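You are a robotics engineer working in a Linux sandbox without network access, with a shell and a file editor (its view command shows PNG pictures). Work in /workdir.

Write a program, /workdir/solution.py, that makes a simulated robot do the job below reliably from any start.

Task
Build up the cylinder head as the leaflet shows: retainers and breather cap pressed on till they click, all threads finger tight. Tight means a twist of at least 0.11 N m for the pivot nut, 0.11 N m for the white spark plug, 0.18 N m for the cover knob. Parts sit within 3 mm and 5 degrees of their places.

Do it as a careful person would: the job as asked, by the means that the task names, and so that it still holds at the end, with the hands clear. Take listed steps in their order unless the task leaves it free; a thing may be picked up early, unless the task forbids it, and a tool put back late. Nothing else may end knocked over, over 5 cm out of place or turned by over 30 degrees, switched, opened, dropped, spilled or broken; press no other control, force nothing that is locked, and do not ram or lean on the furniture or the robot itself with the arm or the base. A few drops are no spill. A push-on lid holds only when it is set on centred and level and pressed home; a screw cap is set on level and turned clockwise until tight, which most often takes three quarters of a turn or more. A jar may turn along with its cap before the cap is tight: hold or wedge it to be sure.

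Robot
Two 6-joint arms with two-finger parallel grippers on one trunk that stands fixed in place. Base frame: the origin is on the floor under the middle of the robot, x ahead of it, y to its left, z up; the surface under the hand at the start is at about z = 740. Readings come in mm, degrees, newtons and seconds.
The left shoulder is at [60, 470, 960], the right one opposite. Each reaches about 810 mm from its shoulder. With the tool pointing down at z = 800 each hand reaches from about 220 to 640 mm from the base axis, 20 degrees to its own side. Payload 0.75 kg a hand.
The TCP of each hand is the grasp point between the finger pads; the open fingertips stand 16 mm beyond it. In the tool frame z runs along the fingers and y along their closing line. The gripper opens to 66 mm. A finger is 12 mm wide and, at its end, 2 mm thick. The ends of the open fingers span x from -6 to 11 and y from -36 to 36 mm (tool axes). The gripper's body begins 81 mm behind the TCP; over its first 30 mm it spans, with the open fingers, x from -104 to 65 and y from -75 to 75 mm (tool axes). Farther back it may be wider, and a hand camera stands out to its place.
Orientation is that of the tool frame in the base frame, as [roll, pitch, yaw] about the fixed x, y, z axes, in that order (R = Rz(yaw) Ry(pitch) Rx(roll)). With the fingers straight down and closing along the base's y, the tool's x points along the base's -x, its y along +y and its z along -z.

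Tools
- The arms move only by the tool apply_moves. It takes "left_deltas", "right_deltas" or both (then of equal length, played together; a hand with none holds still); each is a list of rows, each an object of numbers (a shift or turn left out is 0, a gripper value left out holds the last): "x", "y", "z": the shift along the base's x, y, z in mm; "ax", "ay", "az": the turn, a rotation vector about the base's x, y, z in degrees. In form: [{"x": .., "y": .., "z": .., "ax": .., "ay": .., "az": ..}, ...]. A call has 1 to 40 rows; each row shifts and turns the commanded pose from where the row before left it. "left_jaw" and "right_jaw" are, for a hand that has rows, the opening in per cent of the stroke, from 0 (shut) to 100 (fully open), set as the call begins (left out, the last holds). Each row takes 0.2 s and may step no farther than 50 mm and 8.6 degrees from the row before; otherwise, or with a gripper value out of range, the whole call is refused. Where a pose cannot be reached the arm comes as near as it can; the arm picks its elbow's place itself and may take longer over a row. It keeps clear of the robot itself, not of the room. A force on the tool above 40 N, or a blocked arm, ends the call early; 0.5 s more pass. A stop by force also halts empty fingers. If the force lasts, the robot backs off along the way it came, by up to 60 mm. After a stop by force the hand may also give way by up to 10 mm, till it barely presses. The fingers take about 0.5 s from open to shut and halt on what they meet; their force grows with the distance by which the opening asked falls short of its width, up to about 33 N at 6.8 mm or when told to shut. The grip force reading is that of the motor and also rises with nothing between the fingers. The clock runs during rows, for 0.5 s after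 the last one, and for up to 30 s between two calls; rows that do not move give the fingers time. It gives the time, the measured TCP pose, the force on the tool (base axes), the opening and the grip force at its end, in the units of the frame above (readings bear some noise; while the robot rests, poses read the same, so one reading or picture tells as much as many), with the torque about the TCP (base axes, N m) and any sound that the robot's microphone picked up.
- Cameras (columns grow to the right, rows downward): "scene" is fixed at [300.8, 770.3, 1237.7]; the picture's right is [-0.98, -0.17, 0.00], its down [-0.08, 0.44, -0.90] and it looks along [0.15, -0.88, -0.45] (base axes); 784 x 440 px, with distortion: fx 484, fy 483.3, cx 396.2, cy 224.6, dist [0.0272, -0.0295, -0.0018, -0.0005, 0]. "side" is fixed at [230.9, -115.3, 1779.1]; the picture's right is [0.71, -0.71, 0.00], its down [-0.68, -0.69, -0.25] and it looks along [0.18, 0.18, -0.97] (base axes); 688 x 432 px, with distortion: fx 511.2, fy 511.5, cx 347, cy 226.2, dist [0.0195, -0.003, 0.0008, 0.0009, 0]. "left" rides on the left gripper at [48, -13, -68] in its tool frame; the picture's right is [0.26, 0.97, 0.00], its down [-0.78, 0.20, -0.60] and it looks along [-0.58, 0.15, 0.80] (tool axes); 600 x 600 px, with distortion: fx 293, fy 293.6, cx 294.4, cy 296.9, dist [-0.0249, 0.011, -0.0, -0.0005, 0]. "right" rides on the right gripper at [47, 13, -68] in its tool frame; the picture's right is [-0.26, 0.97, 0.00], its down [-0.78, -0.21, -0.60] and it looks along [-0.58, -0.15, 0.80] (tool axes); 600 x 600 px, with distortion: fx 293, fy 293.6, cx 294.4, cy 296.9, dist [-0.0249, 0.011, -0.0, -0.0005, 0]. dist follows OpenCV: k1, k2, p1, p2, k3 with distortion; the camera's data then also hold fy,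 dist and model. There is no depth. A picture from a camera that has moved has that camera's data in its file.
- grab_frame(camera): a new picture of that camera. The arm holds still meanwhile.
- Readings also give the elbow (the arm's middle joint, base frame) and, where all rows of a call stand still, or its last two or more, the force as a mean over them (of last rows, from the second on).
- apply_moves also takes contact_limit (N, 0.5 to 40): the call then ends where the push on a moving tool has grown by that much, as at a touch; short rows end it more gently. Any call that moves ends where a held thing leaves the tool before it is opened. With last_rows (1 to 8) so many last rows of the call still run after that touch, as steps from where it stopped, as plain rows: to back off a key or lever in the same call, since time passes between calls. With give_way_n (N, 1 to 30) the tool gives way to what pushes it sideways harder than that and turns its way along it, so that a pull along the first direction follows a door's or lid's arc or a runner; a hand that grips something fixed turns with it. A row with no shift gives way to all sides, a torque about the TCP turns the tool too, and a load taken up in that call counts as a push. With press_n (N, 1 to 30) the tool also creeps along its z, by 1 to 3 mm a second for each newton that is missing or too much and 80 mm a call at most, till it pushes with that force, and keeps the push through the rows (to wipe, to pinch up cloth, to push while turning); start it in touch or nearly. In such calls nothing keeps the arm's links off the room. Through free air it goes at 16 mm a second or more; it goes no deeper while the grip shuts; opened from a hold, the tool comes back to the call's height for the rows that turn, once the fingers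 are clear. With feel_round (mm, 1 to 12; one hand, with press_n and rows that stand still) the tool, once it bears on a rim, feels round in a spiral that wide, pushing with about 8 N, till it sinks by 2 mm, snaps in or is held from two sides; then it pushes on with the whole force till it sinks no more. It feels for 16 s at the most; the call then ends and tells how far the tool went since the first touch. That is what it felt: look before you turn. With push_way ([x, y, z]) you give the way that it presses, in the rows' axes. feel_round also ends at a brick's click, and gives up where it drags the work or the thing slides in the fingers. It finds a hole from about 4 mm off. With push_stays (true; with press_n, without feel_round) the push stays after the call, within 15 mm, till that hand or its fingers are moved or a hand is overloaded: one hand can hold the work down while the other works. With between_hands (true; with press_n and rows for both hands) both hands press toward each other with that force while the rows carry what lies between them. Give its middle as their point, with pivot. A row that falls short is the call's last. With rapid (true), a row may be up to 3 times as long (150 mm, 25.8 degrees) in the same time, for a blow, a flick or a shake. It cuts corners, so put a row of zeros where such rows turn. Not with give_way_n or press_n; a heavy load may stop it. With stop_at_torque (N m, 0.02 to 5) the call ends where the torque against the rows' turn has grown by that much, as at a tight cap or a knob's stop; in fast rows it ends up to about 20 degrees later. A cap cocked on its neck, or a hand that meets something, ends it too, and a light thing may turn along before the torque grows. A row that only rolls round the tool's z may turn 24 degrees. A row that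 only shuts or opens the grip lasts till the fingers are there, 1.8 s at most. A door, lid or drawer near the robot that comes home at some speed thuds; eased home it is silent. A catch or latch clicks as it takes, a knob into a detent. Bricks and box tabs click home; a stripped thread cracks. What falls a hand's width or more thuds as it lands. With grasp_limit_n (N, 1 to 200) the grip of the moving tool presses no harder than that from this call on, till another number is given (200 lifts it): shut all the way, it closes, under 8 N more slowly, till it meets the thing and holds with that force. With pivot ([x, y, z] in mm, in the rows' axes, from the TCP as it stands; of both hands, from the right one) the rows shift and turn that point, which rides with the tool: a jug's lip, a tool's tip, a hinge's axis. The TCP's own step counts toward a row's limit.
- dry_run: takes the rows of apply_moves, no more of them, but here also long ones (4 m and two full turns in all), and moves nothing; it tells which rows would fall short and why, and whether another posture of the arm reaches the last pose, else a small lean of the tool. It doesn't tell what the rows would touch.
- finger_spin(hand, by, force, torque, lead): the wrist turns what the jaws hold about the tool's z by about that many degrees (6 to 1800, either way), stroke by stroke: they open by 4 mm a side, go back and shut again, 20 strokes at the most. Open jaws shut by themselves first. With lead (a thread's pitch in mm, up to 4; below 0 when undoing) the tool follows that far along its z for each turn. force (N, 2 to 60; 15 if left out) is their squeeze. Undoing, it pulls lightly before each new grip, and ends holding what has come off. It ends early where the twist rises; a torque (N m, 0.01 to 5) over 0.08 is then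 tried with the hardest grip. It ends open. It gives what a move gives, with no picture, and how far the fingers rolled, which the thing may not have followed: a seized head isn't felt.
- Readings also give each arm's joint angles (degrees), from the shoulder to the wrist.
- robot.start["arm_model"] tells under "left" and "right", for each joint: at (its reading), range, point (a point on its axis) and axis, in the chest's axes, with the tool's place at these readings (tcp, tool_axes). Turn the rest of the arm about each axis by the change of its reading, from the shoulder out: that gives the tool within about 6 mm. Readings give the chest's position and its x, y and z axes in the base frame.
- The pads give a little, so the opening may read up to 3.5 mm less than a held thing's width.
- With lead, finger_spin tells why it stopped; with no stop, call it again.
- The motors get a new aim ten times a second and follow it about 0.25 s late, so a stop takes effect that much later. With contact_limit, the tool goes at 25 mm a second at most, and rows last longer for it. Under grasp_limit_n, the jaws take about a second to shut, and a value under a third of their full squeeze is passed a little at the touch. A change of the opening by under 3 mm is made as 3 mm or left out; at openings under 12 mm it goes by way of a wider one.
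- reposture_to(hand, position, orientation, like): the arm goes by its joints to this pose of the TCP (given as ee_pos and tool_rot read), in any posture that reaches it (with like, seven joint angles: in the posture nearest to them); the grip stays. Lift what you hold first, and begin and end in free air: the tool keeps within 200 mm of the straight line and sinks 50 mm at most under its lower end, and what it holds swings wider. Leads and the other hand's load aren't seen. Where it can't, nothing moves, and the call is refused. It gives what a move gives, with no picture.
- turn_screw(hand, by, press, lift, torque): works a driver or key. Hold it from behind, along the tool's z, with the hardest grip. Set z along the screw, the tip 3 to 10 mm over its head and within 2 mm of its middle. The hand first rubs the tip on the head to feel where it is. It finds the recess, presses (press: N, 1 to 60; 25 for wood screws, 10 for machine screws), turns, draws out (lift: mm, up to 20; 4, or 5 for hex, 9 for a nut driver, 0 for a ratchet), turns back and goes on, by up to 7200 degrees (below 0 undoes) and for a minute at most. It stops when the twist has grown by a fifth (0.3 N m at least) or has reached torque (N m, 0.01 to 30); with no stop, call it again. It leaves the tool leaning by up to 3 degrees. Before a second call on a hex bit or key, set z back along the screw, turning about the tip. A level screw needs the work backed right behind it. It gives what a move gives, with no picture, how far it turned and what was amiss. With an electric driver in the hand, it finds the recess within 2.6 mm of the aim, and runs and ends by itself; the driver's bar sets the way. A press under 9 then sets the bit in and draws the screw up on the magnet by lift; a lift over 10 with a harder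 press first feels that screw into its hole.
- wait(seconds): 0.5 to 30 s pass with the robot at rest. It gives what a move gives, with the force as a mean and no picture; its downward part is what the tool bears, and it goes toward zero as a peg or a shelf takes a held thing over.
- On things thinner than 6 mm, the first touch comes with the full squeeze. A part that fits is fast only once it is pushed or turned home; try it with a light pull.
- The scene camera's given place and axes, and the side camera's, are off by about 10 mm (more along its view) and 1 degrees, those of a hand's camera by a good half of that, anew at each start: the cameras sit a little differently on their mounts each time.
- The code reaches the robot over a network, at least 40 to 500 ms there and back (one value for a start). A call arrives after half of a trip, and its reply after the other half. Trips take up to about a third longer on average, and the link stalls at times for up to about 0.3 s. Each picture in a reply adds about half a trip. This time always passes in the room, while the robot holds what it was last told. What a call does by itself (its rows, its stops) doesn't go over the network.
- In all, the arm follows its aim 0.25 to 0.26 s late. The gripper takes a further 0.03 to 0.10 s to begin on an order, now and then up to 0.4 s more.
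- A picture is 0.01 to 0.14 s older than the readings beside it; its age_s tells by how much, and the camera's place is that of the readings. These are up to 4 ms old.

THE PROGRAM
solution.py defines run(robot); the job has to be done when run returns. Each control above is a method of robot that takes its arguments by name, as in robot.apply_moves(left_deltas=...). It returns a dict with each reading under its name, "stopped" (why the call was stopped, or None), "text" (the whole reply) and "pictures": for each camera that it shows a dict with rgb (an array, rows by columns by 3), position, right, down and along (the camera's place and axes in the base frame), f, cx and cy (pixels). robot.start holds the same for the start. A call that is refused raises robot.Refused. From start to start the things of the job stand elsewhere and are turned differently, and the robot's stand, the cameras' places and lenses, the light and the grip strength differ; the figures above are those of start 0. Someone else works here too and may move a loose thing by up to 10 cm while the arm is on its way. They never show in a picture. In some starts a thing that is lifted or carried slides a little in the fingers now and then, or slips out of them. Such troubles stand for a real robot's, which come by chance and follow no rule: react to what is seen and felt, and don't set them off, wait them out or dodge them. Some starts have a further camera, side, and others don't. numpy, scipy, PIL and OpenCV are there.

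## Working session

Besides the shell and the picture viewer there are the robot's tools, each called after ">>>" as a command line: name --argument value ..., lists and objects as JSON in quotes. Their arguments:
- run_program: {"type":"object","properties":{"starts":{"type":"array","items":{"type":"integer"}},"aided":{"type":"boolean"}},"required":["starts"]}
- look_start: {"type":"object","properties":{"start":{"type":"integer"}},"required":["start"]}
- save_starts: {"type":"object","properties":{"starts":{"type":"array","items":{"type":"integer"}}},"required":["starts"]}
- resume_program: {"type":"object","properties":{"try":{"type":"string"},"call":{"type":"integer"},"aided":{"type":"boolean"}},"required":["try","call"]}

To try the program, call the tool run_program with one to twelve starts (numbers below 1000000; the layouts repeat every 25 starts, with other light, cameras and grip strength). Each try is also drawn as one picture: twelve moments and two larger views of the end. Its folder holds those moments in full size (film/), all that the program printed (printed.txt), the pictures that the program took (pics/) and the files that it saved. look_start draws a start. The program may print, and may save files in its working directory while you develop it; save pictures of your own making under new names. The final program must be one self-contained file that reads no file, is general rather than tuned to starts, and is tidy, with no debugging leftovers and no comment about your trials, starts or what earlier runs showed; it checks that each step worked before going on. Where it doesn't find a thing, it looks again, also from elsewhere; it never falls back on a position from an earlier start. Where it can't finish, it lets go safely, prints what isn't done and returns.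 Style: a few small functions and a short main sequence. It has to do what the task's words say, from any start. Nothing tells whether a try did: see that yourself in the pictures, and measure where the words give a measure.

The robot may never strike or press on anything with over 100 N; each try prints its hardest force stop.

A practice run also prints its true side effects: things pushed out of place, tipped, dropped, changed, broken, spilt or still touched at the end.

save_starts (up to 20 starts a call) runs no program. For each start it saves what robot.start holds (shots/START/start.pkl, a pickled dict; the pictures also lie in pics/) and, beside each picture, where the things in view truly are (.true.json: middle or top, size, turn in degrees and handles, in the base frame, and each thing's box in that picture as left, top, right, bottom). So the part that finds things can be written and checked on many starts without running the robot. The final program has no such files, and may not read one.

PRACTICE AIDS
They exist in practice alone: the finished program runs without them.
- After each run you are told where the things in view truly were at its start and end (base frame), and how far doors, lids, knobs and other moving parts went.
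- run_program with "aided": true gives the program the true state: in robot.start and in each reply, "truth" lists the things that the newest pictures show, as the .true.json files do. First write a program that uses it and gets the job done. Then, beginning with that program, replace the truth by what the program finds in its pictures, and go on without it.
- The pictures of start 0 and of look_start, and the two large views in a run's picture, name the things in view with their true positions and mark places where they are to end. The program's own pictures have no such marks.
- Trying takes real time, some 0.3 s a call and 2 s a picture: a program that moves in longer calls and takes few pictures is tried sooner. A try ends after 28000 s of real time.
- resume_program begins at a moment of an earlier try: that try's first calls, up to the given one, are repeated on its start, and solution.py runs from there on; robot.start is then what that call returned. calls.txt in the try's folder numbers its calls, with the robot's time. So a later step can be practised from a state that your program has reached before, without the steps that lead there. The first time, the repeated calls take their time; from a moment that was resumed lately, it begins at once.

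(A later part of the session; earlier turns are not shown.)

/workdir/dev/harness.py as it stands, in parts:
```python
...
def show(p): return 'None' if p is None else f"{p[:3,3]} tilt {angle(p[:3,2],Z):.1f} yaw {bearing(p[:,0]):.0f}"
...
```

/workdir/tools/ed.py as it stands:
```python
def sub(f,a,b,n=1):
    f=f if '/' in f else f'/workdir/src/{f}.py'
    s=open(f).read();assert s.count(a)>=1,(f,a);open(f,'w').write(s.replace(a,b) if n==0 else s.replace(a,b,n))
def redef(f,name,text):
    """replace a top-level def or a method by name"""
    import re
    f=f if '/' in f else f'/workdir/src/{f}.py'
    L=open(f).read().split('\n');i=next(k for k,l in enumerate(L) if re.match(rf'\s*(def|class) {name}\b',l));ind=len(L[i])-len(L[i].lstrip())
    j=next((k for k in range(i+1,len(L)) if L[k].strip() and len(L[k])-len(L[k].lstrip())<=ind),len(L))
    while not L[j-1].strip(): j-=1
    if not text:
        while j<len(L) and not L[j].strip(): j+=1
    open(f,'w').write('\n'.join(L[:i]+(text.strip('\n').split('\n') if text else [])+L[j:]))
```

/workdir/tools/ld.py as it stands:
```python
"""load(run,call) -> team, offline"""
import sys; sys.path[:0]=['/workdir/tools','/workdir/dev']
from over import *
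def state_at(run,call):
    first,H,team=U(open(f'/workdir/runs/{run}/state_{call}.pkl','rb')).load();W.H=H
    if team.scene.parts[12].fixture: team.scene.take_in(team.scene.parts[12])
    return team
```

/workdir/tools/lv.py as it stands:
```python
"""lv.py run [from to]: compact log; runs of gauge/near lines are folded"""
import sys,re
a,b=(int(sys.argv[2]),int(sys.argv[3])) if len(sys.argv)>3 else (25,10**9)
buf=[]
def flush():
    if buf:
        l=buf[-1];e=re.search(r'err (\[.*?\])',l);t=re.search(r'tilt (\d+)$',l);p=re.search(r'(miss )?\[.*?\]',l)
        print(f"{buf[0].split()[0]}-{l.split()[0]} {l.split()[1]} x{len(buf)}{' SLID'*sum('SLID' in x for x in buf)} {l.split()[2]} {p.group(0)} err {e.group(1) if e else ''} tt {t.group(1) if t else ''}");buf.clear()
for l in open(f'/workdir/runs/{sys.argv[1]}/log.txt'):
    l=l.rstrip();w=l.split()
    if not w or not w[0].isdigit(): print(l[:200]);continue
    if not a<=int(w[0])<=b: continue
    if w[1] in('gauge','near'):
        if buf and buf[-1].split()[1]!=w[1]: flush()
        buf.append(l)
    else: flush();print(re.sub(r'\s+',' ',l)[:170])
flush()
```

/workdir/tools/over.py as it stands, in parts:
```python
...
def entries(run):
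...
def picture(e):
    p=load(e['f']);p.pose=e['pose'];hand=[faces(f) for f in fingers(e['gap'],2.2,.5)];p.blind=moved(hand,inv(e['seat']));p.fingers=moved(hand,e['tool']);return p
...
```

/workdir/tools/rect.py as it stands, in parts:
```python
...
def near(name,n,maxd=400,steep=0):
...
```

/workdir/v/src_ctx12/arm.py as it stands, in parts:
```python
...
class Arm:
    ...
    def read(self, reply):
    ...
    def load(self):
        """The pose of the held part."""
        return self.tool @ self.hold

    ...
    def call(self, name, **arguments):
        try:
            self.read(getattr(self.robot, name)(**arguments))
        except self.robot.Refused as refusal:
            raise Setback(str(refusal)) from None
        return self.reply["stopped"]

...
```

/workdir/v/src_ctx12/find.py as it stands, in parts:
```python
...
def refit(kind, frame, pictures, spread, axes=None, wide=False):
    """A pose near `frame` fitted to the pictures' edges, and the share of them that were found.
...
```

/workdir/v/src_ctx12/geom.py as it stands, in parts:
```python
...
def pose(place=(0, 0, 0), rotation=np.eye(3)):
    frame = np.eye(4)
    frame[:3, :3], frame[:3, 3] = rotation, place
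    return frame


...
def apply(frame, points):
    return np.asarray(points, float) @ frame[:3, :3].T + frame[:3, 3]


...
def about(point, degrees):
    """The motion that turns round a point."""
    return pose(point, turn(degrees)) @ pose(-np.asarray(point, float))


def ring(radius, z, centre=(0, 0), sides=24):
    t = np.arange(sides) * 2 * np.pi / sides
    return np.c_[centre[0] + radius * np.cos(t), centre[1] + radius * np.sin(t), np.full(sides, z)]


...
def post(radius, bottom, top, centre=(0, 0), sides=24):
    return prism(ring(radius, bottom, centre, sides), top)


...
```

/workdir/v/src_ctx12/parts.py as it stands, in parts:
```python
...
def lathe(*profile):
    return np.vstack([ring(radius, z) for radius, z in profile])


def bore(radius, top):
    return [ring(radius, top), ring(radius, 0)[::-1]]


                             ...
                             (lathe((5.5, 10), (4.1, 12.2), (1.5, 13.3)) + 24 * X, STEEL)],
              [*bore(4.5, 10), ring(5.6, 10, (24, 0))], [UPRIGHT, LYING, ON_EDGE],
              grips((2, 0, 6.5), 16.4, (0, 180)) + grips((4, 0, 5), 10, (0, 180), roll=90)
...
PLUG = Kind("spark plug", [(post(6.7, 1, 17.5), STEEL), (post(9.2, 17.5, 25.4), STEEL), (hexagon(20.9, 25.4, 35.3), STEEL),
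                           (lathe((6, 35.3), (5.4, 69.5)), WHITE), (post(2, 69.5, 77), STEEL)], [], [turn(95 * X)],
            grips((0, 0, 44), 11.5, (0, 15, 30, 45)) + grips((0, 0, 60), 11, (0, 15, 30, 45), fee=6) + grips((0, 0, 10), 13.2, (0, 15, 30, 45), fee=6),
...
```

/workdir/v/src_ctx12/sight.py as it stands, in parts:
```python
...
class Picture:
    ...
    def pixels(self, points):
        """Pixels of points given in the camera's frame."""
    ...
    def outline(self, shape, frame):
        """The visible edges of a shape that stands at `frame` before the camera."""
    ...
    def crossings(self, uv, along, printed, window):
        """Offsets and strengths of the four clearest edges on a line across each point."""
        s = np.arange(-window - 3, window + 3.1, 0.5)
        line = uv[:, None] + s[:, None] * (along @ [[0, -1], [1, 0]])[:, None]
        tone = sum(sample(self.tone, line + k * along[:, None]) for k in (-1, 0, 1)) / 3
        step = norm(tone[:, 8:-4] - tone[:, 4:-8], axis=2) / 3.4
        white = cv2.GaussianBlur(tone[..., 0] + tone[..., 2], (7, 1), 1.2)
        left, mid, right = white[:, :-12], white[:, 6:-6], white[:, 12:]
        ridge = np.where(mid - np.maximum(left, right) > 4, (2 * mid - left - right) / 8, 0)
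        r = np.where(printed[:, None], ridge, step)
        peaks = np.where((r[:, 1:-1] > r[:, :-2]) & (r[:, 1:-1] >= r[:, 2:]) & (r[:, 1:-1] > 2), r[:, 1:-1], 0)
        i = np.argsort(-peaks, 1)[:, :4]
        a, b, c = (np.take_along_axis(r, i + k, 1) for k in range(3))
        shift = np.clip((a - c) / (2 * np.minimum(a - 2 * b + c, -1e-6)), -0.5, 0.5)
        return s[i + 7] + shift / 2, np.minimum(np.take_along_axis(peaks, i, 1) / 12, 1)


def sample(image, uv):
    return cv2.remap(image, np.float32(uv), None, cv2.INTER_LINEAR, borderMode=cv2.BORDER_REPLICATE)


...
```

View /workdir/v/a.png

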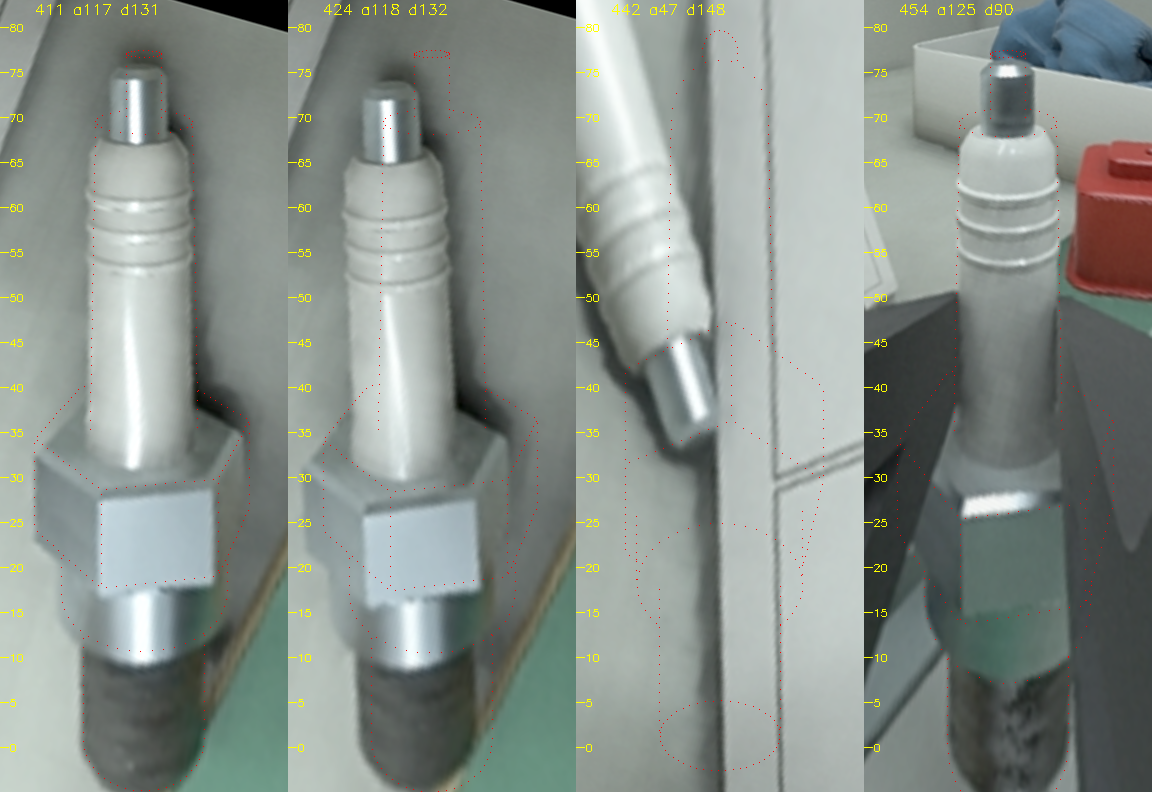

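```bash
cd /workdir && cat tools/over.py | head -40; cat > tools/ry.py <<'E'
"""ry.py run: true rocker yaws over time"""
import sys,pickle,glob; import numpy as np
for d in sorted(glob.glob(f'/workdir/runs/{sys.argv[1]}_*')):
    L=pickle.load(open(d+'/log.pkl','rb'));n=0;last={};out=[]
    for e in L:
        if e['name']=='note': continue
        n+=1
        if e['name']!='grab_frame': continue
        t=e['reply'].get('truth');t=t['things'] if isinstance(t,dict) else t or []
        H=[x for x in t if 'cyl' in x['name'] and 'head' in x['name']]
        if not H: continue
        h=np.array(H[0]['centre'])
        for x in t:
            if x['name']=='rocker arm' and abs(x['centre'][0]-h[0]-18)<8 and 880<x['centre'][2]<889:
                k='+' if x['centre'][1]>h[1] else '-';v=round((x['yaw']-H[0]['yaw']+180)%360-180)
                if last.get(k)!=v: out.append(f"{n}:{k}[{v} t{x['tilt']}]");last[k]=v
    print(d[-12:],' '.join(out))
E
python3 tools/ry.py 026; grep -h "^[0-9]* ==" runs/026_start88/log.txt | cut -c1-50 | tail -22
```

```text
"""over.py run crop scale cols calls...: pictures with the model drawn (crop round the pads; suffix n = no overlay) -> v/a.png"""
import sys; sys.path[:0]=['/workdir/tools','/workdir/dev']
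from replay import load,glob,json,pickle
from harness import *
FIX=fixtures()
def draw(p,shape,frame,im,sc,col=(0,0,255)):
    _,uv,_,_=p.outline(shape,frame)
    for u,v in uv: cv2.circle(im,(int((u+.5)*sc),int((v+.5)*sc)),0,col,-1)
def entries(run):
    run=run if '/' in run else '/workdir/runs/'+run
    L=pickle.load(open(f'{run}/log.pkl','rb'));fs=[f for f in sorted(glob.glob(run+'/pics/*.png'),key=lambda f:int(f.split('/')[-1].split('_')[0])) if '/000_' not in f]
    first=L[0].get('first',0) if L[0]['name']=='note' else 0
    out={};n=first;k=0;G=sum(e['name']=='grab_frame' for e in L);fs=fs[len(fs)-G:]
    for e in L:
        if e['name']!='note': n+=1
        if e['name']=='grab_frame': cur=out[n]=dict(f=fs[k],truth=e['reply'].get('truth'));k+=1
        elif e['name']=='note' and e.get('call') in out: out[e['call']].update(e)
    return out
def picture(e):
    p=load(e['f']);p.pose=e['pose'];hand=[faces(f) for f in fingers(e['gap'],2.2,.5)];p.blind=moved(hand,inv(e['seat']));p.fingers=moved(hand,e['tool']);return p
if __name__=='__main__':
    run,crop,sc,cols=sys.argv[1:5];crop,sc,cols=int(crop),float(sc),int(cols);EE={};ims=[]
    for a in sys.argv[5:]:
        if ':' in a: run,a=a.split(':')
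        E=EE[run]=EE.get(run) or entries(run);e=E[int(a.rstrip('n'))];p=picture(e)
        im=cv2.resize((255*(p.rgb[:,:,::-1]/255.)**.65).astype(np.uint8),None,fx=sc,fy=sc,interpolation=cv2.INTER_CUBIC)
        if a[-1]!='n':
            draw(p,FIX,inv(e['pose']),im,sc,(0,255,0))
            for name,f in e['parts']: draw(p,KINDS[name].shape,inv(e['pose'])@f,im,sc,(255,255,0))
            if e['held']: draw(p,KINDS[e['held']].shape,inv(e['seat'])@e['hold'],im,sc)
        c=p.pixels(apply(inv(e['seat']),(apply(e['hold'],KINDS[e['held']].middle)+PAD)/2 if e['held'] else PAD+20*Z));u,v=np.clip(c-crop/2,0,600-crop)
        im=im[int(v*sc):int(v*sc)+int(crop*sc),int(u*sc):int(u*sc)+int(crop*sc)][::-1,::-1].copy();cv2.putText(im,a,(4,14),0,.5,(0,255,255));ims.append(im)
    ims+=[ims[0]*0]*(-len(ims)%cols);cv2.imwrite('/workdir/v/a.png',np.vstack([np.hstack(ims[k:k+cols]) for k in range(0,len(ims),cols)]))
/026_start75 
/026_start76 
/026_start77 216:+[-1 t3] 261:-[1 t2] 347:+[-2 t0] 510:-[0 t0] 650:-[1 t0] 657:+[-1 t0] 929:+[-2 t0]
/026_start80 
/026_start84 
/026_start86 228:+[-1 t2] 257:-[0 t2] 407:-[-1 t0]
/026_start88 461:+[0 t1] 498:-[1 t2] 556:+[1 t0] 559:+[2 t0] 562:+[4 t0] 565:+[5 t0] 568:+[6 t0]
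/026_start98 426:+[0 t2] 530:-[-179 t172] 647:-[-178 t171] 665:-[-177 t171] 710:-[-179 t172] 718:-[179 t172] 734:-[-180 t172] 764:+[-1 t0] 780:-[179 t171] 984:-[-179 t172] 987:-[-177 t172] 990:-[-176 t172] 993:-[-173 t173] 996:-[-163 t174] 999:-[-158 t173] 1002:-[-154 t180] 1005:-[-151 t180] 1008:-[-148 t180] 1011:-[-144 t180] 1014:-[-141 t180] 1017:-[-136 t180] 1020:-[-114 t180] 1023:-[-63 t180] 1026:-[-59 t180] 1029:-[-44 t180] 1032:-[-30 t180] 1203:+[0 t0] 1203:-[-29 t180] 1258:+[-1 t0] 1258:-[-30 t180] 1260:+[0 t0] 1260:-[-29 t180] 1269:+[-1 t0] 1269:-[-30 t180]
266 == retainer#3 placed=False t=292 real=674 cpu=
330 == retainer#3 placed=True t=347 real=806 cpu=8
340 == rod#4 placed=False t=358 real=824 cpu=81
395 == rod#5 placed=False t=405 real=923 cpu=90
416 == arm#6 placed=False t=435 real=991 cpu=100
465 == arm#7 placed=False t=483 real=1093 cpu=109
502 == nut#8 placed=False t=520 real=1168 cpu=116
527 == nut#8 placed=True t=554 real=1235 cpu=122
585 == nut#9 placed=False t=686 real=1530 cpu=126
588 == nut#9 placed=False t=695 real=1542 cpu=130
594 == nut#9 placed=False t=702 real=1554 cpu=133
598 == nut#9 placed=False t=713 real=1565 cpu=135
623 == nut#9 placed=False t=769 real=1654 cpu=162
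629 == nut#9 placed=False t=807 real=1689 cpu=168
654 == nut#9 placed=False t=846 real=1763 cpu=193
664 == nut#9 placed=False t=875 real=1792 cpu=195
677 == nut#9 placed=False t=889 real=1819 cpu=198
687 == nut#9 placed=False t=904 real=1841 cpu=201
700 == nut#9 placed=False t=921 real=1867 cpu=204
713 == nut#9 placed=False t=935 real=1892 cpu=206
725 == nut#9 placed=False t=948 real=1913 cpu=209
735 == nut#9 placed=False t=959 real=1930 cpu=211
```

```bash
cd /workdir && python3 tools/lv.py 026_start88 520 586 | cut -c1-170; python3 tools/lv.py 026_start77 265 345 | cut -c1-170
```

```text
523 bites [ 18.7 19.4 154.3] roll 0.2 F [-1.5, 0.4, -11.0] T [0.03, 0.21, 0.05] gap 13.3 [-0.2 0. 0.2]
527 inspect 0.71 True [ 18.3 20.6 146.5] tilt 0.9 yaw 1 |true [ 18. 20. 153.] err [ 0.2 0.5 -0.2] yaw 168 tilt 0
527 == nut#8 placed=True t=554 real=1235 cpu=122
527 stroke left 180 lean 6 [-45.2 52. 34.7 3.8 92.9 -89.1] [-41.5 52.2 34.2 -8.3 93.3 93.9]
539 twist [ 17.9 20.1 153.4] roll 92.8 F [-13.1, 12.1, -3.8] T [-0.11, -0.06, 0.1] gap 15.0 None
542 twist [ 18.4 20.1 155.2] roll 93.4 F [-11.9, 9.7, -2.1] T [0.0, -0.08, 0.16] gap 15.0 None
545 twist [ 18.9 20.6 154.5] roll 93.2 F [-13.5, 12.2, 0.5] T [0.05, 0.03, 0.12] gap 15.0 None
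548 twist [ 18.7 20.3 152.5] roll 93.0 F [-13.2, 10.8, -0.9] T [-0.04, -0.03, 0.11] gap 14.7 None
551 twist [ 18.6 20.2 151.7] roll 93.3 F [-12.2, 11.9, -0.2] T [0.05, -0.22, 0.1] gap 13.3 None
554 twist [ 19.1 20.2 152.2] roll 93.4 F [-12.4, 10.5, -3.4] T [-0.03, -0.14, 0.13] gap 13.3 None
557 twist [ 18.2 19.8 150.7] roll 93.2 F [-13.6, 11.6, -2.0] T [-0.04, -0.17, 0.13] gap 13.3 None
560 twist [ 18.8 20.2 150.7] roll 93.3 F [-13.5, 12.1, -3.2] T [-0.06, -0.11, 0.15] gap 13.3 None
563 twist [ 18.6 20.2 150.5] roll 93.3 F [-10.1, 8.5, -0.3] T [0.1, 0.08, 0.12] gap 13.3 None
566 twist [ 18.6 19.9 149. ] roll 93.3 F [-13.2, 11.1, -1.7] T [-0.05, -0.14, 0.16] gap 13.3 None
569 twist [ 18.4 19.8 147.7] roll 93.5 F [-12.1, 10.9, 0.2] T [-0.12, -0.17, 0.11] gap 13.3 None
572 twist [ 19.1 20.8 148.7] roll 93.2 F [-11.5, 9.5, -0.6] T [0.09, -0.06, 0.32] gap 13.3 None
576 twist [ 17.3 19.2 147.3] roll -81.7 F [-13.1, 13.6, -4.2] T [-0.18, -0.23, 0.0] gap 13.3 0
580 twist [ 17.5 19.2 147.4] roll -81.3 F [-11.7, 12.4, -5.4] T [-0.1, -0.08, -0.14] gap 13.3 0
582 snug [ 18.5 20.1 147.3] roll -44.7 F [4.7, -4.6, -1.1] T [0.03, -0.14, 0.21] gap 15.1 |true [ 18. 20. 145.] err [ 0. 0. -0.1] yaw -172 tilt 0
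585 tight [ 18. 20. 138.9] tilt 0.4 yaw -22 0.84 True |true [ 18. 20. 145.] err [-0. -0. 0.2] yaw -172 tilt 0
585 == nut#9 placed=False t=686 real=1530 cpu=126
585 plan nut left cost 58 lean 135 w 13.5 gap 27.467624099467642 final False tilt 45
265 inspect 0.88 True [ 18. -20.6 128.6] tilt 0.6 yaw 0 |true [ 20. -20. 135.] err [-0.1 -0.5 0.2] yaw 1 tilt 0
265 == nut#8 placed=False t=327 real=734 cpu=82
265 plan nut right cost 11 lean 27 w 13.5 gap 28.25620930582703 final True tilt 27
267 confirm [-127.3 352.2 0. ] tilt 0.0 yaw -158 0.51 |true [-127. 351. 7.] err [-0.3 1.2 -0.7] yaw -127 tilt 0
267 plan nut right cost 10 lean 27 w 13.5 gap 25.6 final True tilt 27
269 confirm [-127.3 352.3 0. ] tilt 0.0 yaw -37 0.54 |true [-127. 351. 7.] err [-0.3 1.3 -0.7] yaw -127 tilt 0
271-279 near x5 0.82 miss [-0.1  0.2  1.3] err [ 0.3  2.1 -0.7] tt 0
283-291 gauge x5 0.87 [ 18.2  19.5 146.1] err [ 0.2 -0.5 -0.6] tt 0
294 bites [ 18.4 19.2 157.4] roll 29.8 F [-3.0, -1.8, -9.4] T [0.29, 0.04, -0.04] gap 13.3 [ 0.1 -0.3 0.4]
298 inspect 0.74 True [ 18. 20.2 146. ] tilt 0.9 yaw 62 |true [ 18. 20. 153.] err [-0.1 0.2 -0.7] yaw 167 tilt 0
298 == nut#8 placed=True t=369 real=826 cpu=90
298 stroke right 240 lean 0 [ 35.3 29.6 74.8 2.7 71.2 -116. ] [ 34.6 29.5 75. 2.7 71.1 123.3]
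306 twist [ 18.1 20.3 154.8] roll 122.6 F [8.4, 6.3, 1.3] T [-0.08, 0.12, 0.11] gap 13.3 None
309 twist [ 18. 20.9 149.7] roll 122.6 F [6.5, 4.5, -0.4] T [0.02, -0.03, 0.12] gap 15.0 None
312 twist [ 18. 21.7 150.1] roll 122.7 F [11.9, 7.0, -0.4] T [0.0, -0.01, 0.15] gap 15.3 None
315 twist [ 18.5 20.8 148.7] roll 122.4 F [12.6, 8.1, -0.6] T [0.06, -0.06, 0.1] gap 15.3 None
318 twist [ 18.3 20.8 148.6] roll 122.1 F [9.1, 5.3, 0.9] T [-0.02, -0.09, 0.12] gap 15.3 None
321 twist [ 18.2 21.3 146.9] roll 122.0 F [11.8, 7.2, 0.9] T [-0.09, 0.07, 0.16] gap 15.6 None
324 twist [ 18.2 21.5 147.3] roll 122.3 F [13.1, 7.8, -0.2] T [0.03, 0.05, 0.11] gap 15.3 None
327 twist [ 18.3 20.1 145.5] roll 122.4 F [7.2, 3.7, 0.9] T [0.18, -0.09, 0.1] gap 15.6 None
330 twist [ 18.4 20.3 144.1] roll 122.1 F [12.4, 8.0, 0.2] T [0.03, 0.04, 0.14] gap 15.6 None
334 twist [ 17.4 19.8 146.6] roll 0.4 F [7.5, 3.6, 0.7] T [0.13, 0.06, 0.18] gap 13.6 8
338 twist [ 15.9 21.3 149.4] roll -113.0 F [-1.7, -1.0, -3.9] T [0.33, -0.29, 0.06] gap 13.9 0
341 !! SETBACK nut stopped in row 11 (right hand): the held thing left the tool; the commanded pose is now the measured one F [-2.1, -1.3, -1.6] T [-0.01, 0.08, -0.05] ga
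344 == nut#8 placed=True t=505 real=1108 cpu=94
344 stroke right 240 lean 0 [ 35.1 29.4 76.7 2.7 69.6 -131.3] [ 34.4 29.6 76.4 2.7 69.7 108. ]
```

```bash
cd /workdir && python3 tools/over.py 026_start88 230 1.7 3 541n 556n 565n 574n 585n 585
```

```text
(no output)
```

View /workdir/v/a.png

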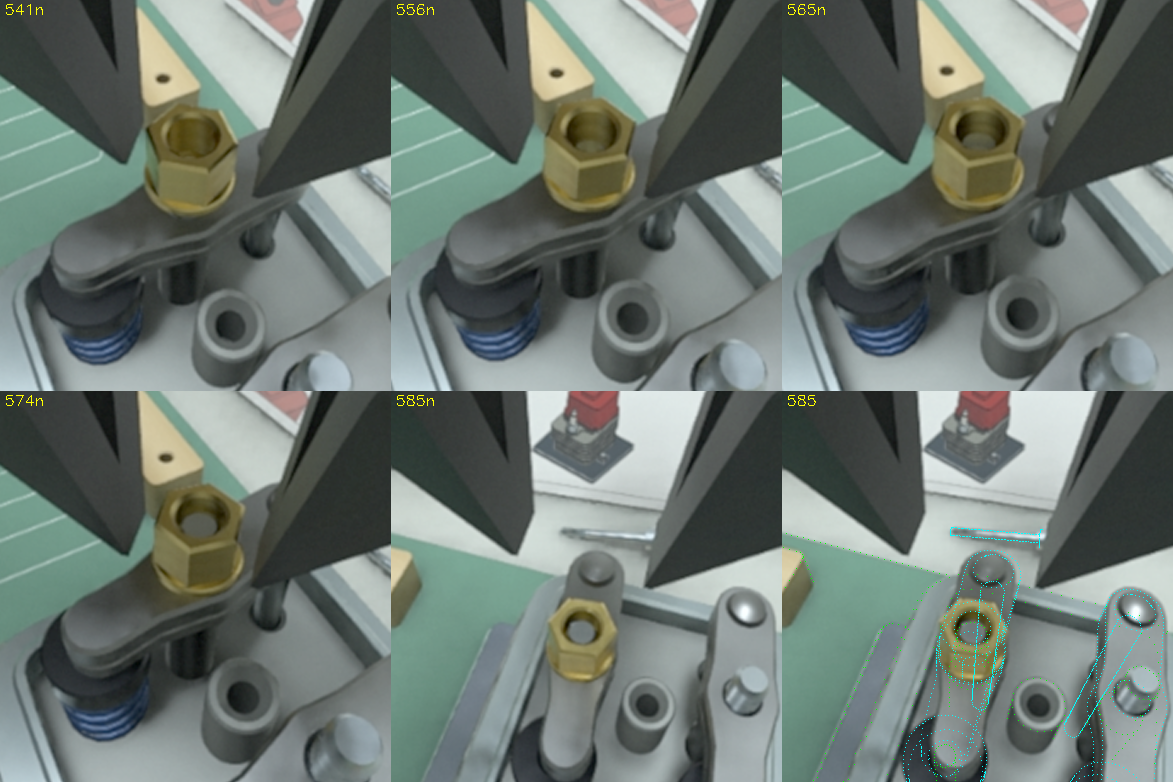

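```bash
cd /workdir && python3 tools/lv.py 026_start98 430 880 | grep -v "gauge\|caught" | cut -c1-175 | head -70; python3 tools/lv.py 026_start77 664 770 | cut -c1-175
```

```text
430 inspect 0.67 True [ 18. 20.5 129.5] tilt 0.7 yaw -0 |true [ 20. 21. 135.] err [-0.1 -0.5 1.2] yaw 0 tilt 0
430 == arm#7 placed=False t=546 real=1143 cpu=114
430 plan arm left cost 45 lean 0 w 10.0 gap 22.0 final False tilt 2
432 confirm [147.5 210. -1.9] tilt 88.0 yaw 91 0.33 |true [152. 213. -1.] err [ 2.1 -0.9 -0.4] yaw 2 tilt 90
432 plan arm left cost 44 lean -126 w 10.0 gap 22.0 final False tilt 2
434 confirm [147.1 214. -0.7] tilt 93.3 yaw -90 0.26 |true [152. 213. -1.] err [ 1.7 -0.9 -0.3] yaw 2 tilt 90
434 plan arm left cost 45 lean 9 w 10.0 gap 22.0 final False tilt 4
436 confirm [157.6 215.8 -1.3] tilt 90.6 yaw -89 0.46 |true [152. 213. -1.] err [-1. 0.7 -0.2] yaw 2 tilt 90
436 plan arm left cost 42 lean -117 w 10.0 gap 22.0 final False tilt 6
438 confirm [158.8 215.6 -0.8] tilt 94.1 yaw -90 0.46 |true [152. 213. -1.] err [ 0.2 0.6 -0.2] yaw 2 tilt 90
440-440 near x1 0.65 miss [-1.2 -0.1 -2.6] err [ 0.3  0.8 -0.2] tt 90
442 weak look left 0.6568627450980392
442-448 near x4 0.56 miss [ 0.1 -0.6  2.3] err [-0.9  1.4 -0.2] tt 90
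460 aside [ 44.6 320.7 8.5] tilt 48.7 yaw -63 0.46 |true [ 40. 316. 9.] err [1.2 0.4 3.7] yaw -60 tilt 132
460 == arm#7 placed=False t=599 real=1227 cpu=132
460 plan arm left cost 30 lean 9 w 16.4 gap 28.944043391931928 final True tilt 48
463 confirm [ 59.5 322.1 0. ] tilt 0.0 yaw 110 0.47 |true [ 54. 323. 6.] err [4.8 1. 0.7] yaw -64 tilt 176
463 plan arm left cost 11 lean 9 w 16.4 gap 29.0 final True tilt 9
465 confirm [ 58.4 321.3 13.3] tilt 180.0 yaw 116 0.49 |true [ 54. 323. 6.] err [3.5 0.1 0.7] yaw -64 tilt 176
465 plan arm left cost 237 lean -180 w 11.4 gap 23.606720000000003 final False tilt 0
467 confirm [ 58.3 321.1 13.3] tilt 180.0 yaw 116 0.53 |true [ 54. 323. 6.] err [ 3.4 -0.1 0.7] yaw -64 tilt 176
469-471 near x2 0.73 miss [-0.1  0.6 -0.6] err [ 3.8 -1.4  0.7] tt 176
483 aside [ 43.9 316.1 15.6] tilt 136.2 yaw 121 0.53 |true [ 35. 316. 9.] err [ 4. -0.5 1.8] yaw -60 tilt 136
483 == arm#7 placed=False t=642 real=1290 cpu=140
483 plan arm left cost 66 lean 180 w 10.0 gap 25.855811332385073 final False tilt 26
485 confirm [ 33.1 309.5 0. ] tilt 0.0 yaw 121 0.52 |true [ 28. 311. 6.] err [4. 0.2 0.7] yaw -56 tilt 176
485 plan arm left cost 11 lean -9 w 16.4 gap 29.0 final True tilt 9
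487 confirm [ 32.2 309.8 0. ] tilt 0.0 yaw 123 0.57 |true [ 28. 311. 6.] err [3.1 0.5 0.7] yaw -56 tilt 176
489-491 near x2 0.70 miss [ 0.3 -1.5 -0.6] err [3.9 0.4 0.7] tt 176
566 !! SETBACK arm a pose is out of reach F [-11.6, 11.4, -1.9] T [-0.01, -0.16, -0.08] gap 17.1
568 == arm#7 placed=False t=736 real=1497 cpu=156
570 !! SETBACK arm the rocker arm can't be put there as it is held F [6.3, -7.7, 1.4] T [0.14, 0.02, -0.1] gap 17.1
572 == arm#7 placed=False t=740 real=1505 cpu=156
583 aside [ 28.7 287. 5.5] tilt 9.7 yaw 136 0.57 |true [ 25. 287. 9.] err [3.1 0.6 3.4] yaw -44 tilt 171
583 == arm#7 placed=False t=757 real=1533 cpu=158
583 plan arm left cost 18 lean -9 w 16.4 gap 29.0 final True tilt 19
585 confirm [ 28.9 286.6 13.3] tilt 180.0 yaw 136 0.56 |true [ 25. 287. 6.] err [2.5 1. 0.7] yaw -44 tilt 176
585 plan arm left cost 240 lean 171 w 11.4 gap 23.65192 final False tilt 9
587 confirm [ 29. 286.7 0. ] tilt 0.0 yaw 135 0.56 |true [ 25. 287. 6.] err [2.6 1.1 0.7] yaw -44 tilt 176
587 plan arm left cost 17 lean -9 w 16.4 gap 29.0 final True tilt 9
589 confirm [ 29.3 286.5 0. ] tilt 0.0 yaw 135 0.60 |true [ 25. 287. 6.] err [2.9 0.9 0.7] yaw -44 tilt 176
591-599 near x5 0.74 miss [-1.1 -1.2 -1.8] err [3.8 1.  0.7] tt 176
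667 !! SETBACK arm a pose is out of reach F [-9.6, 10.1, -0.6] T [-0.07, -0.05, -0.13] gap 17.1
668 == arm#7 placed=False t=845 real=1744 cpu=173
670 !! SETBACK arm the rocker arm can't be put there as it is held F [13.2, -15.7, 0.5] T [0.07, 0.13, -0.05] gap 17.1
672 == arm#7 placed=False t=850 real=1756 cpu=174
683 aside [-36.3 157.7 5.6] tilt 9.4 yaw 49 0.60 |true [-37. 157. 8.] err [1.4 1.3 4.5] yaw -130 tilt 172
683 == arm#7 placed=False t=866 real=1789 cpu=176
683 plan arm left cost 16 lean 18 w 16.4 gap 29.0 final True tilt 27
685 confirm [-37.1 156.1 0. ] tilt 0.0 yaw 50 0.46 |true [-36. 157. 6.] err [0.2 0.7 0.7] yaw -130 tilt 176
687-689 near x2 0.68 miss [ 0.8  1.2 -0.4] err [0.2 1.3 0.7] tt 176
814 !! SETBACK arm the rocker arm does not go in F [-10.4, 11.3, -2.4] T [-0.09, -0.04, -0.09] gap 17.1
816 == arm#7 placed=False t=992 real=2103 cpu=193
818 !! SETBACK arm the rocker arm can't be put there as it is held F [-4.2, 5.4, -0.6] T [0.02, -0.07, -0.09] gap 17.1
820 == arm#7 placed=False t=997 real=2109 cpu=193
830 aside [-152.5 48.1 2.7] tilt 4.5 yaw -45 0.46 |true [-151.2 47.6 7. ] err [-0.3 -0.7 2.5] yaw 135 tilt 174
830 == arm#7 placed=False t=1012 real=2133 cpu=195
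830 plan arm left cost 13 lean 9 w 16.4 gap 29.0 final True tilt 13
832 confirm [-153.3 48.7 13.3] tilt 180.0 yaw -44 0.56 |true [-151.2 47.6 6. ] err [-0.7 -0.4 0.7] yaw 135 tilt 176
832 plan arm left cost 238 lean -180 w 11.4 gap 23.606720000000003 final False tilt 0
834 confirm [-153.3 48.6 13.3] tilt 180.0 yaw -45 0.53 |true [-151.2 47.6 6. ] err [-0.7 -0.5 0.7] yaw 135 tilt 176
836-840 near x3 0.66 miss [ 0.2 -0.8  0.9] err [-2.4  1.5  0.6] tt 176
845 weak look left None
847 weak look left None
849 weak look left None
852 aside [ 47.3 312.5 15.3] tilt 136.1 yaw -29 0.53 |true [ 53.5 314.1 9. ] err [-2.1 1.4 1.6] yaw 150 tilt 136
852 == arm#7 placed=False t=1042 real=2191 cpu=204
852 plan arm left cost 65 lean -162 w 10.0 gap 28.104748690969245 final False tilt 25
854 confirm [ 54.6 322.4 0. ] tilt 0.0 yaw -35 0.42 |true [ 57.6 320. 6. ] err [-1.3 1.2 0.7] yaw 147 tilt 176
854 plan arm left cost 9 lean 9 w 16.4 gap 29.0 final True tilt 9
664 tight [-54.7 -0.1 81.5] tilt 0.4 yaw 88 0.72 True |true [-54. 0. 120.] err [-0.5 -0.1 0.5] yaw 151 tilt 0
664 == gasket#11 placed=False t=1004 real=2188 cpu=147
664 plan gasket right cost 12 lean -9 w 9 gap 18.86309994544018 final True tilt 9
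666 confirm [ -74.8 -165.7 8. ] tilt 0.0 yaw 180 0.43 |true [ -73. -163. 10.] err [-1.8 -2.7 0. ] yaw 0 tilt 0
668-674 near x4 0.68 miss [-0.2 -0.1  0.3] err [-1.8 -1.9  0. ] tt 0
675 !! SETBACK gasket the fingers did not close on the gasket F [3.3, 1.7, -2.0] T [-0.03, 0.12, -0.08] gap 0.0
677 == gasket#11 placed=False t=1023 real=2219 cpu=151
677 plan gasket right cost 11 lean -9 w 9 gap 20.141686021817023 final True tilt 9
680 confirm [ -72.9 -174. 8. ] tilt 0.0 yaw 4 0.44 |true [ -71. -172. 10.] err [-1.9 -2. 0. ] yaw 4 tilt 0
680 plan gasket right cost 11 lean -9 w 9 gap 25.141686021817023 final True tilt 9
682 confirm [ -73. -174.1 8. ] tilt 0.0 yaw -176 0.43 |true [ -71. -172. 10.] err [-2. -2.1 0. ] yaw 4 tilt 0
684-688 near x3 0.72 miss [-0.6  0.4  0.8] err [-2.3 -1.8  0. ] tt 0
691 !! SETBACK gasket stopped in row 2 (right hand): the held thing left the tool; the commanded pose is now the measured one F [-1.4, -0.1, -0.3] T [-0.03, -0.08, -0.06]
692 == gasket#11 placed=False t=1042 real=2254 cpu=157
693 == gasket#11 placed=False t=1043 real=2255 cpu=157
699 search
699 gasket [ -72.4 -175.9 7.9] tilt 0.0 yaw -175 0.45
699 == gasket#11 placed=False t=1052 real=2272 cpu=163
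699 plan gasket right cost 14 lean -9 w 9 gap 20.141686021817023 final True tilt 9
701 confirm [ -72.4 -176.3 8. ] tilt 0.0 yaw 5 0.43 |true [ -71. -174. 10.] err [-1.4 -2.3 0. ] yaw 5 tilt 0
703-707 near x3 0.74 miss [-1.4  0.7 -0.4] err [-1.9 -2.2  0. ] tt 0
708 !! SETBACK gasket the fingers did not close on the gasket F [0.8, -1.0, -4.5] T [0.07, -0.05, 0.03] gap 0.0
710 == gasket#11 placed=False t=1068 real=2294 cpu=166
710 plan gasket right cost 17 lean -9 w 9 gap 20.122508682042465 final True tilt 8
713 confirm [ -76.2 -181.4 8. ] tilt 0.0 yaw -176 0.42 |true [ -74. -179. 10.] err [-2.2 -2.4 0. ] yaw 4 tilt 0
715-717 near x2 0.70 miss [ 0.8 -1.   0.3] err [-1.9 -2.4  0. ] tt 0
720-726 gauge x4 0.72 [ 18.6   0.7 155.4] err [-1.4 -1.3  0.4] tt 1
728 weak look right 0.6505102040816326
728-732 gauge x3 0.66 [ 19.6   0.8 110.4] err [-1.4 -2.2  1.4] tt 0
736 inspect 0.77 False [ 18.8 0.8 104.2] tilt 2.7 yaw -1 |true [ 21. 2. 107.] err [-2.1 -1.2 -0.8] yaw 179 tilt 7
736 !! SETBACK gasket the gasket does not sit right F [0.4, 1.5, -4.8] T [0.09, -0.07, -0.04] gap 15.3
737 == gasket#11 placed=False t=1104 real=2354 cpu=174
737 plan gasket right cost 24 lean 18 w 9 gap 17.79914694628981 final True tilt 18
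740 confirm [ 20.9 1.2 104.4] tilt 6.6 yaw -1 0.42 |true [ 21. 2. 107.] err [ 0. -0.6 -0.6] yaw 179 tilt 7
742-750 near x5 0.80 miss [ 1.7  0.2 -1.5] err [ 0.2 -0.1 -0.5] tt 7
754-764 gauge x6 SLID 0.64 [ 18.7  -0.1 108. ] err [-2.3 -1.1  1. ] tt 0
768 inspect 0.70 True [17.7 0.5 99. ] tilt 0.7 yaw -0 |true [ 21. 0. 105.] err [-3.3 0.5 -4. ] yaw -180 tilt 5
768 == cover#12 placed=False t=1136 real=2424 cpu=182
768 plan cover right cost 5 lean 9 w 35 gap 65.92043938695234 final True tilt 9
770 confirm [ 18.4 -309.7 0.2] tilt 0.2 yaw 18 0.41 |true [ 20. -307. 33.] err [-1.6 -2.9 -0.3] yaw 17 tilt 0
```

```bash
cd /workdir && cat > tools/near.py <<'E'
"""near.py KIND crop scale cols run:call...: crops round the true part of that kind (nearest the camera), no overlay"""
import sys; sys.path[:0]=['/workdir/tools']
from ld import *
k=globals()[sys.argv[1]];crop,sc,cols=int(sys.argv[2]),float(sys.argv[3]),int(sys.argv[4]);EE={};ims=[]
for a in sys.argv[5:]:
    if ':' in a: run,a=a.split(':')
    E=EE[run]=EE.get(run) or entries(run);e=E[int(a)];p=picture(e)
    F=e['tool']@e['hold'] if e['held']==k.name else min((f for n,f in e['parts'] if n==k.name),key=lambda f:norm(f[:3,3]-p.pose[:3,3]))
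    c=p.pixels(apply(inv(p.pose)@F,k.middle));u,v=np.clip(c-crop/2,0,600-crop).astype(int)
    im=cv2.resize((255*(p.rgb[v:v+crop,u:u+crop,::-1]/255.)**.7).astype(np.uint8),None,fx=sc,fy=sc,interpolation=cv2.INTER_CUBIC)[::-1,::-1].copy();cv2.putText(im,a,(4,14),0,.5,(0,255,255));ims.append(im)
ims+=[ims[0]*0]*(-len(ims)%cols);cv2.imwrite('/workdir/v/a.png',np.vstack([np.hstack(ims[k:k+cols]) for k in range(0,len(ims),cols)]))
E
python3 tools/near.py ROCKER 170 1.8 4 026_start98:432 436 438 440 463 465 469 489 399 403 430 591
```

```text
(no output)
```

View /workdir/v/a.png

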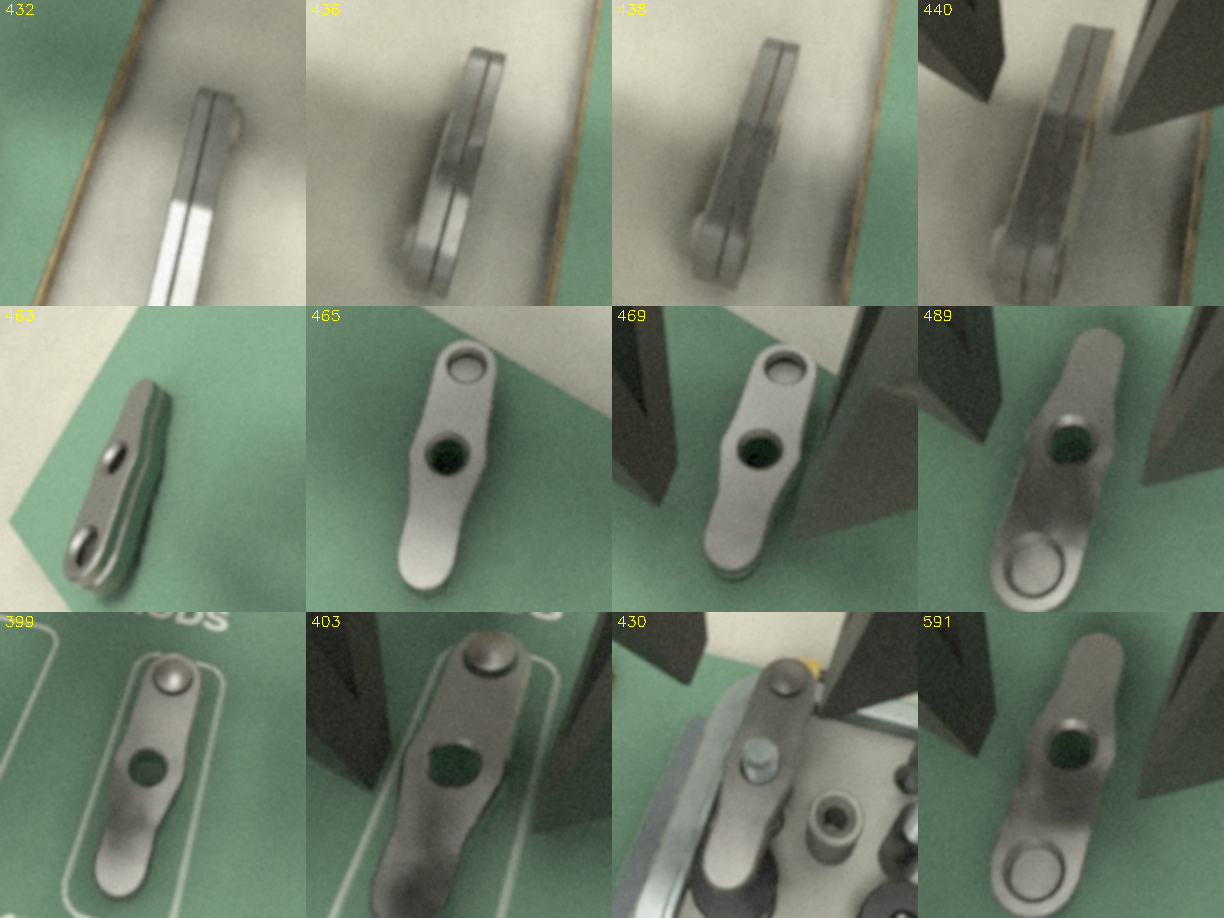

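```bash
cd /workdir
python3 - <<'E'
import sys; sys.path[:0]=['/workdir/tools']
from ed import *
sub('parts','[*bore(4.5, 10), ring(5.6, 10, (24, 0))]','[ring(4.5, 10), ring(5.2, 0)[::-1], ring(5.6, 10, (24, 0)), ring(5.1, 0, (24, 0))[::-1]]')
sub('parts','(lathe((6, 35.3), (5.4, 69.5)), WHITE), (post(2, 69.5, 77), STEEL)]','(lathe((5.9, 35.3), (5.7, 65), (4.3, 68.5)), WHITE), (post(3.1, 68.5, 76.2), STEEL)]')
sub('sight','''def sample(image, uv):''','''    def support(self, shape, frame):
        """How much more of the shape's outline lies on edges than off them."""
        _, uv, along, printed = self.outline(shape, frame)
        offset, strength = self.crossings(uv, along, printed, 2) if len(uv) else np.zeros((2, 0, 1))
        return ((np.sqrt(strength) * np.exp(-offset ** 2 / 2)).max(1) - 0.4).sum()


def sample(image, uv):''')
s=open('/workdir/src/sight.py').read().replace('/ 12, 1)\n\n\n    def support','/ 12, 1)\n\n    def support');open('/workdir/src/sight.py','w').write(s)
E
cat > tools/twin.py <<'E'
import sys; sys.path[:0]=['/workdir/tools']
from ld import *
k=globals()[sys.argv[1]];c={ROCKER:(0,0,5),NUT:(0,0,6.3)}.get(k,k.middle);EE={}
for a in sys.argv[2:]:
    if ':' in a: run,a=a.split(':')
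    E=EE[run]=EE.get(run) or entries(run);calls=sorted(E);n=int(a);e=E[n];p=picture(e)
    nx=E[calls[calls.index(n)+1]]
    F=e['tool']@e['hold'] if e['held']==k.name else min((f for m,f in (e if nx['held'] else nx)['parts'] if m==k.name),key=lambda f:norm(f[:3,3]-p.pose[:3,3]))
    out=[]
    for t in (0*X,180*X,180*Y,180*Z):
        f,sh=refit(k,F@about(c,t),[p],(1.5,1.5,.5,3,3,3));out.append(f"{p.support(k.shape,inv(p.pose)@f):6.1f}/{p.support(k.shape,inv(p.pose)@f@about(c,180*X)):6.1f} {sh:.2f}")
    print(a,show(F),'up',F[:3,2].round(1),' | '.join(out))
E
python3 tools/twin.py ROCKER 026_start98:432 434 436 438 440 442 444 446 448 452 454 456 463 465 467 469 471 485 487 489 399 401 403 430
```

```text
432 [147.5 210.   -1.9] tilt 88.0 yaw 91 up [1. 0. 0.]   18.0/   9.2 0.80 |   10.5/  18.8 0.75 |   -4.4/  -5.1 0.69 |   -3.2/  -8.5 0.77
434 [147.1 214.   -0.7] tilt 93.3 yaw -90 up [ 1.   0.  -0.1]    1.7/  -4.1 0.82 |   -1.8/   2.9 0.77 |   -3.0/  -0.6 0.73 |   -1.9/  -4.1 0.79
436 [157.6 215.8  -1.3] tilt 90.6 yaw -89 up [-1. -0. -0.]   65.8/  78.7 0.86 |   77.4/  63.3 0.88 |   53.3/  43.7 0.79 |   41.3/  51.4 0.64
438 [158.8 215.6  -0.8] tilt 94.1 yaw -90 up [-1.  -0.  -0.1]   21.4/  30.3 0.73 |   49.4/  37.1 0.69 |    1.7/  -1.8 0.60 |   11.8/  16.1 0.64
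440 [159.  215.8  -0.9] tilt 93.9 yaw -90 up [-1.   0.  -0.1]   -3.6/ -14.7 0.73 |  -14.6/  -3.3 0.59 |  -41.6/ -41.2 0.55 |  -25.5/ -31.8 0.62
442 [158.1 216.   -0.8] tilt 95.0 yaw -90 up [-1.   0.  -0.1]  -23.9/ -28.7 0.60 |  -32.3/ -29.4 0.63 |   -1.8/  -1.0 0.61 |    1.6/   0.7 0.65
444 [158.3 216.3  -0.7] tilt 96.0 yaw -90 up [-1.   0.  -0.1]  -21.9/ -28.3 0.72 |  -32.7/ -31.7 0.61 |  -26.2/ -26.0 0.60 |  -20.5/ -21.4 0.66
446 [158.  216.1  -0.8] tilt 94.6 yaw -91 up [-1.   0.  -0.1]   -4.9/  -5.3 0.63 |   -3.9/  -7.9 0.62 |  -27.6/ -27.7 0.49 |  -24.3/ -25.0 0.47
448 [158.  216.1  -0.8] tilt 94.6 yaw -91 up [-1.   0.  -0.1]   -6.7/  -3.5 0.63 |   -2.4/  -8.2 0.63 |  -18.1/ -18.7 0.51 |  -15.9/ -15.1 0.49
452 [157.  215.6  36.6] tilt 94.1 yaw -93 up [-1.   0.  -0.1]   20.2/  13.6 0.86 |   13.3/  19.9 0.78 |    1.3/  -9.4 0.69 |  -11.1/  -4.4 0.59
454 [ 44.2 320.8  49.5] tilt 46.6 yaw -60 up [-0.6 -0.4  0.7]   22.4/  16.7 0.82 |   21.2/  26.5 0.79 |   -3.4/ -10.2 0.71 |   -4.2/  -2.3 0.50
456 [ 43.3 319.1  12.1] tilt 46.3 yaw -60 up [-0.6 -0.4  0.7]   12.3/   7.6 0.83 |   13.5/  19.2 0.75 |    6.0/  -7.2 0.63 |   -9.4/  -7.8 0.51
463 [ 59.5 322.1   0. ] tilt 0.0 yaw 110 up [-0. -0.  1.]    9.2/   0.7 0.82 |   14.8/  12.7 0.74 |   -2.6/  -3.6 0.66 |   -5.7/  -5.2 0.65
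465 [ 58.4 321.3  13.3] tilt 180.0 yaw 116 up [-0.  0. -1.]   64.0/  61.1 0.93 |   65.0/  65.6 0.88 |   -7.8/ -14.8 0.45 |    6.2/  -1.6 0.56
467 [ 58.3 321.1  13.3] tilt 180.0 yaw 116 up [-0.  0. -1.]   73.9/  73.7 0.94 |   74.1/  72.9 0.93 |  -42.8/ -39.9 0.58 |   15.7/   9.0 0.58
469 [ 58.8 320.1  13.3] tilt 179.1 yaw 117 up [-0. -0. -1.]   62.6/  57.8 0.86 |   54.5/  59.4 0.85 |   -3.3/   1.7 0.53 |    1.8/  -8.8 0.54
471 [ 58.8 320.1  13.3] tilt 179.1 yaw 117 up [-0. -0. -1.]   48.7/  25.2 0.80 |   35.7/  52.7 0.79 |  -14.1/ -20.0 0.48 |   -8.7/ -18.9 0.49
485 [ 33.1 309.5   0. ] tilt 0.0 yaw 121 up [-0. -0.  1.]   12.8/  18.5 0.91 |   19.3/  14.1 0.90 |   -2.3/  -5.2 0.57 |    7.3/  -2.6 0.58
487 [ 32.2 309.8   0. ] tilt 0.0 yaw 123 up [ 0. -0.  1.]   29.7/  26.3 0.86 |   27.1/  20.0 0.89 |   -4.4/  -5.9 0.59 |  -15.7/ -21.0 0.62
489 [ 32.6 309.9  -0. ] tilt 1.7 yaw 123 up [-0. -0.  1.]   -4.7/   0.4 0.86 |   -0.3/  -3.7 0.88 |  -45.8/ -45.1 0.41 |  -22.3/ -24.8 0.49
399 [  1.7 150.5   0. ] tilt 0.0 yaw 0 up [-0.  0.  1.]   69.3/  49.9 0.95 |   39.1/  53.0 0.91 |   -6.7/  -8.6 0.70 |   25.4/   8.3 0.75
401 [  2.  150.5  -0. ] tilt 1.4 yaw -0 up [-0.  0.  1.]    4.5/ -11.7 0.79 |   13.7/  15.3 0.73 |  -38.3/ -43.4 0.56 |  -20.7/ -30.7 0.56
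403 [  2.  150.5  -0. ] tilt 1.4 yaw -0 up [-0.  0.  1.]    2.6/ -11.6 0.66 |   -8.9/   1.8 0.68 |  -52.7/ -50.9 0.45 |  -38.2/ -42.8 0.50
430 [ 18.   20.5 129.5] tilt 0.7 yaw -0 up [-0. -0.  1.]   21.4/  12.3 0.77 |   28.5/  31.5 0.75 |  -62.3/ -60.4 0.52 |  -57.5/ -58.4 0.53
```

```bash
cd /workdir && python3 tools/over.py 026_start98 260 1.5 3 440 452 456 440n 452n 456n
```

```text
(no output)
```

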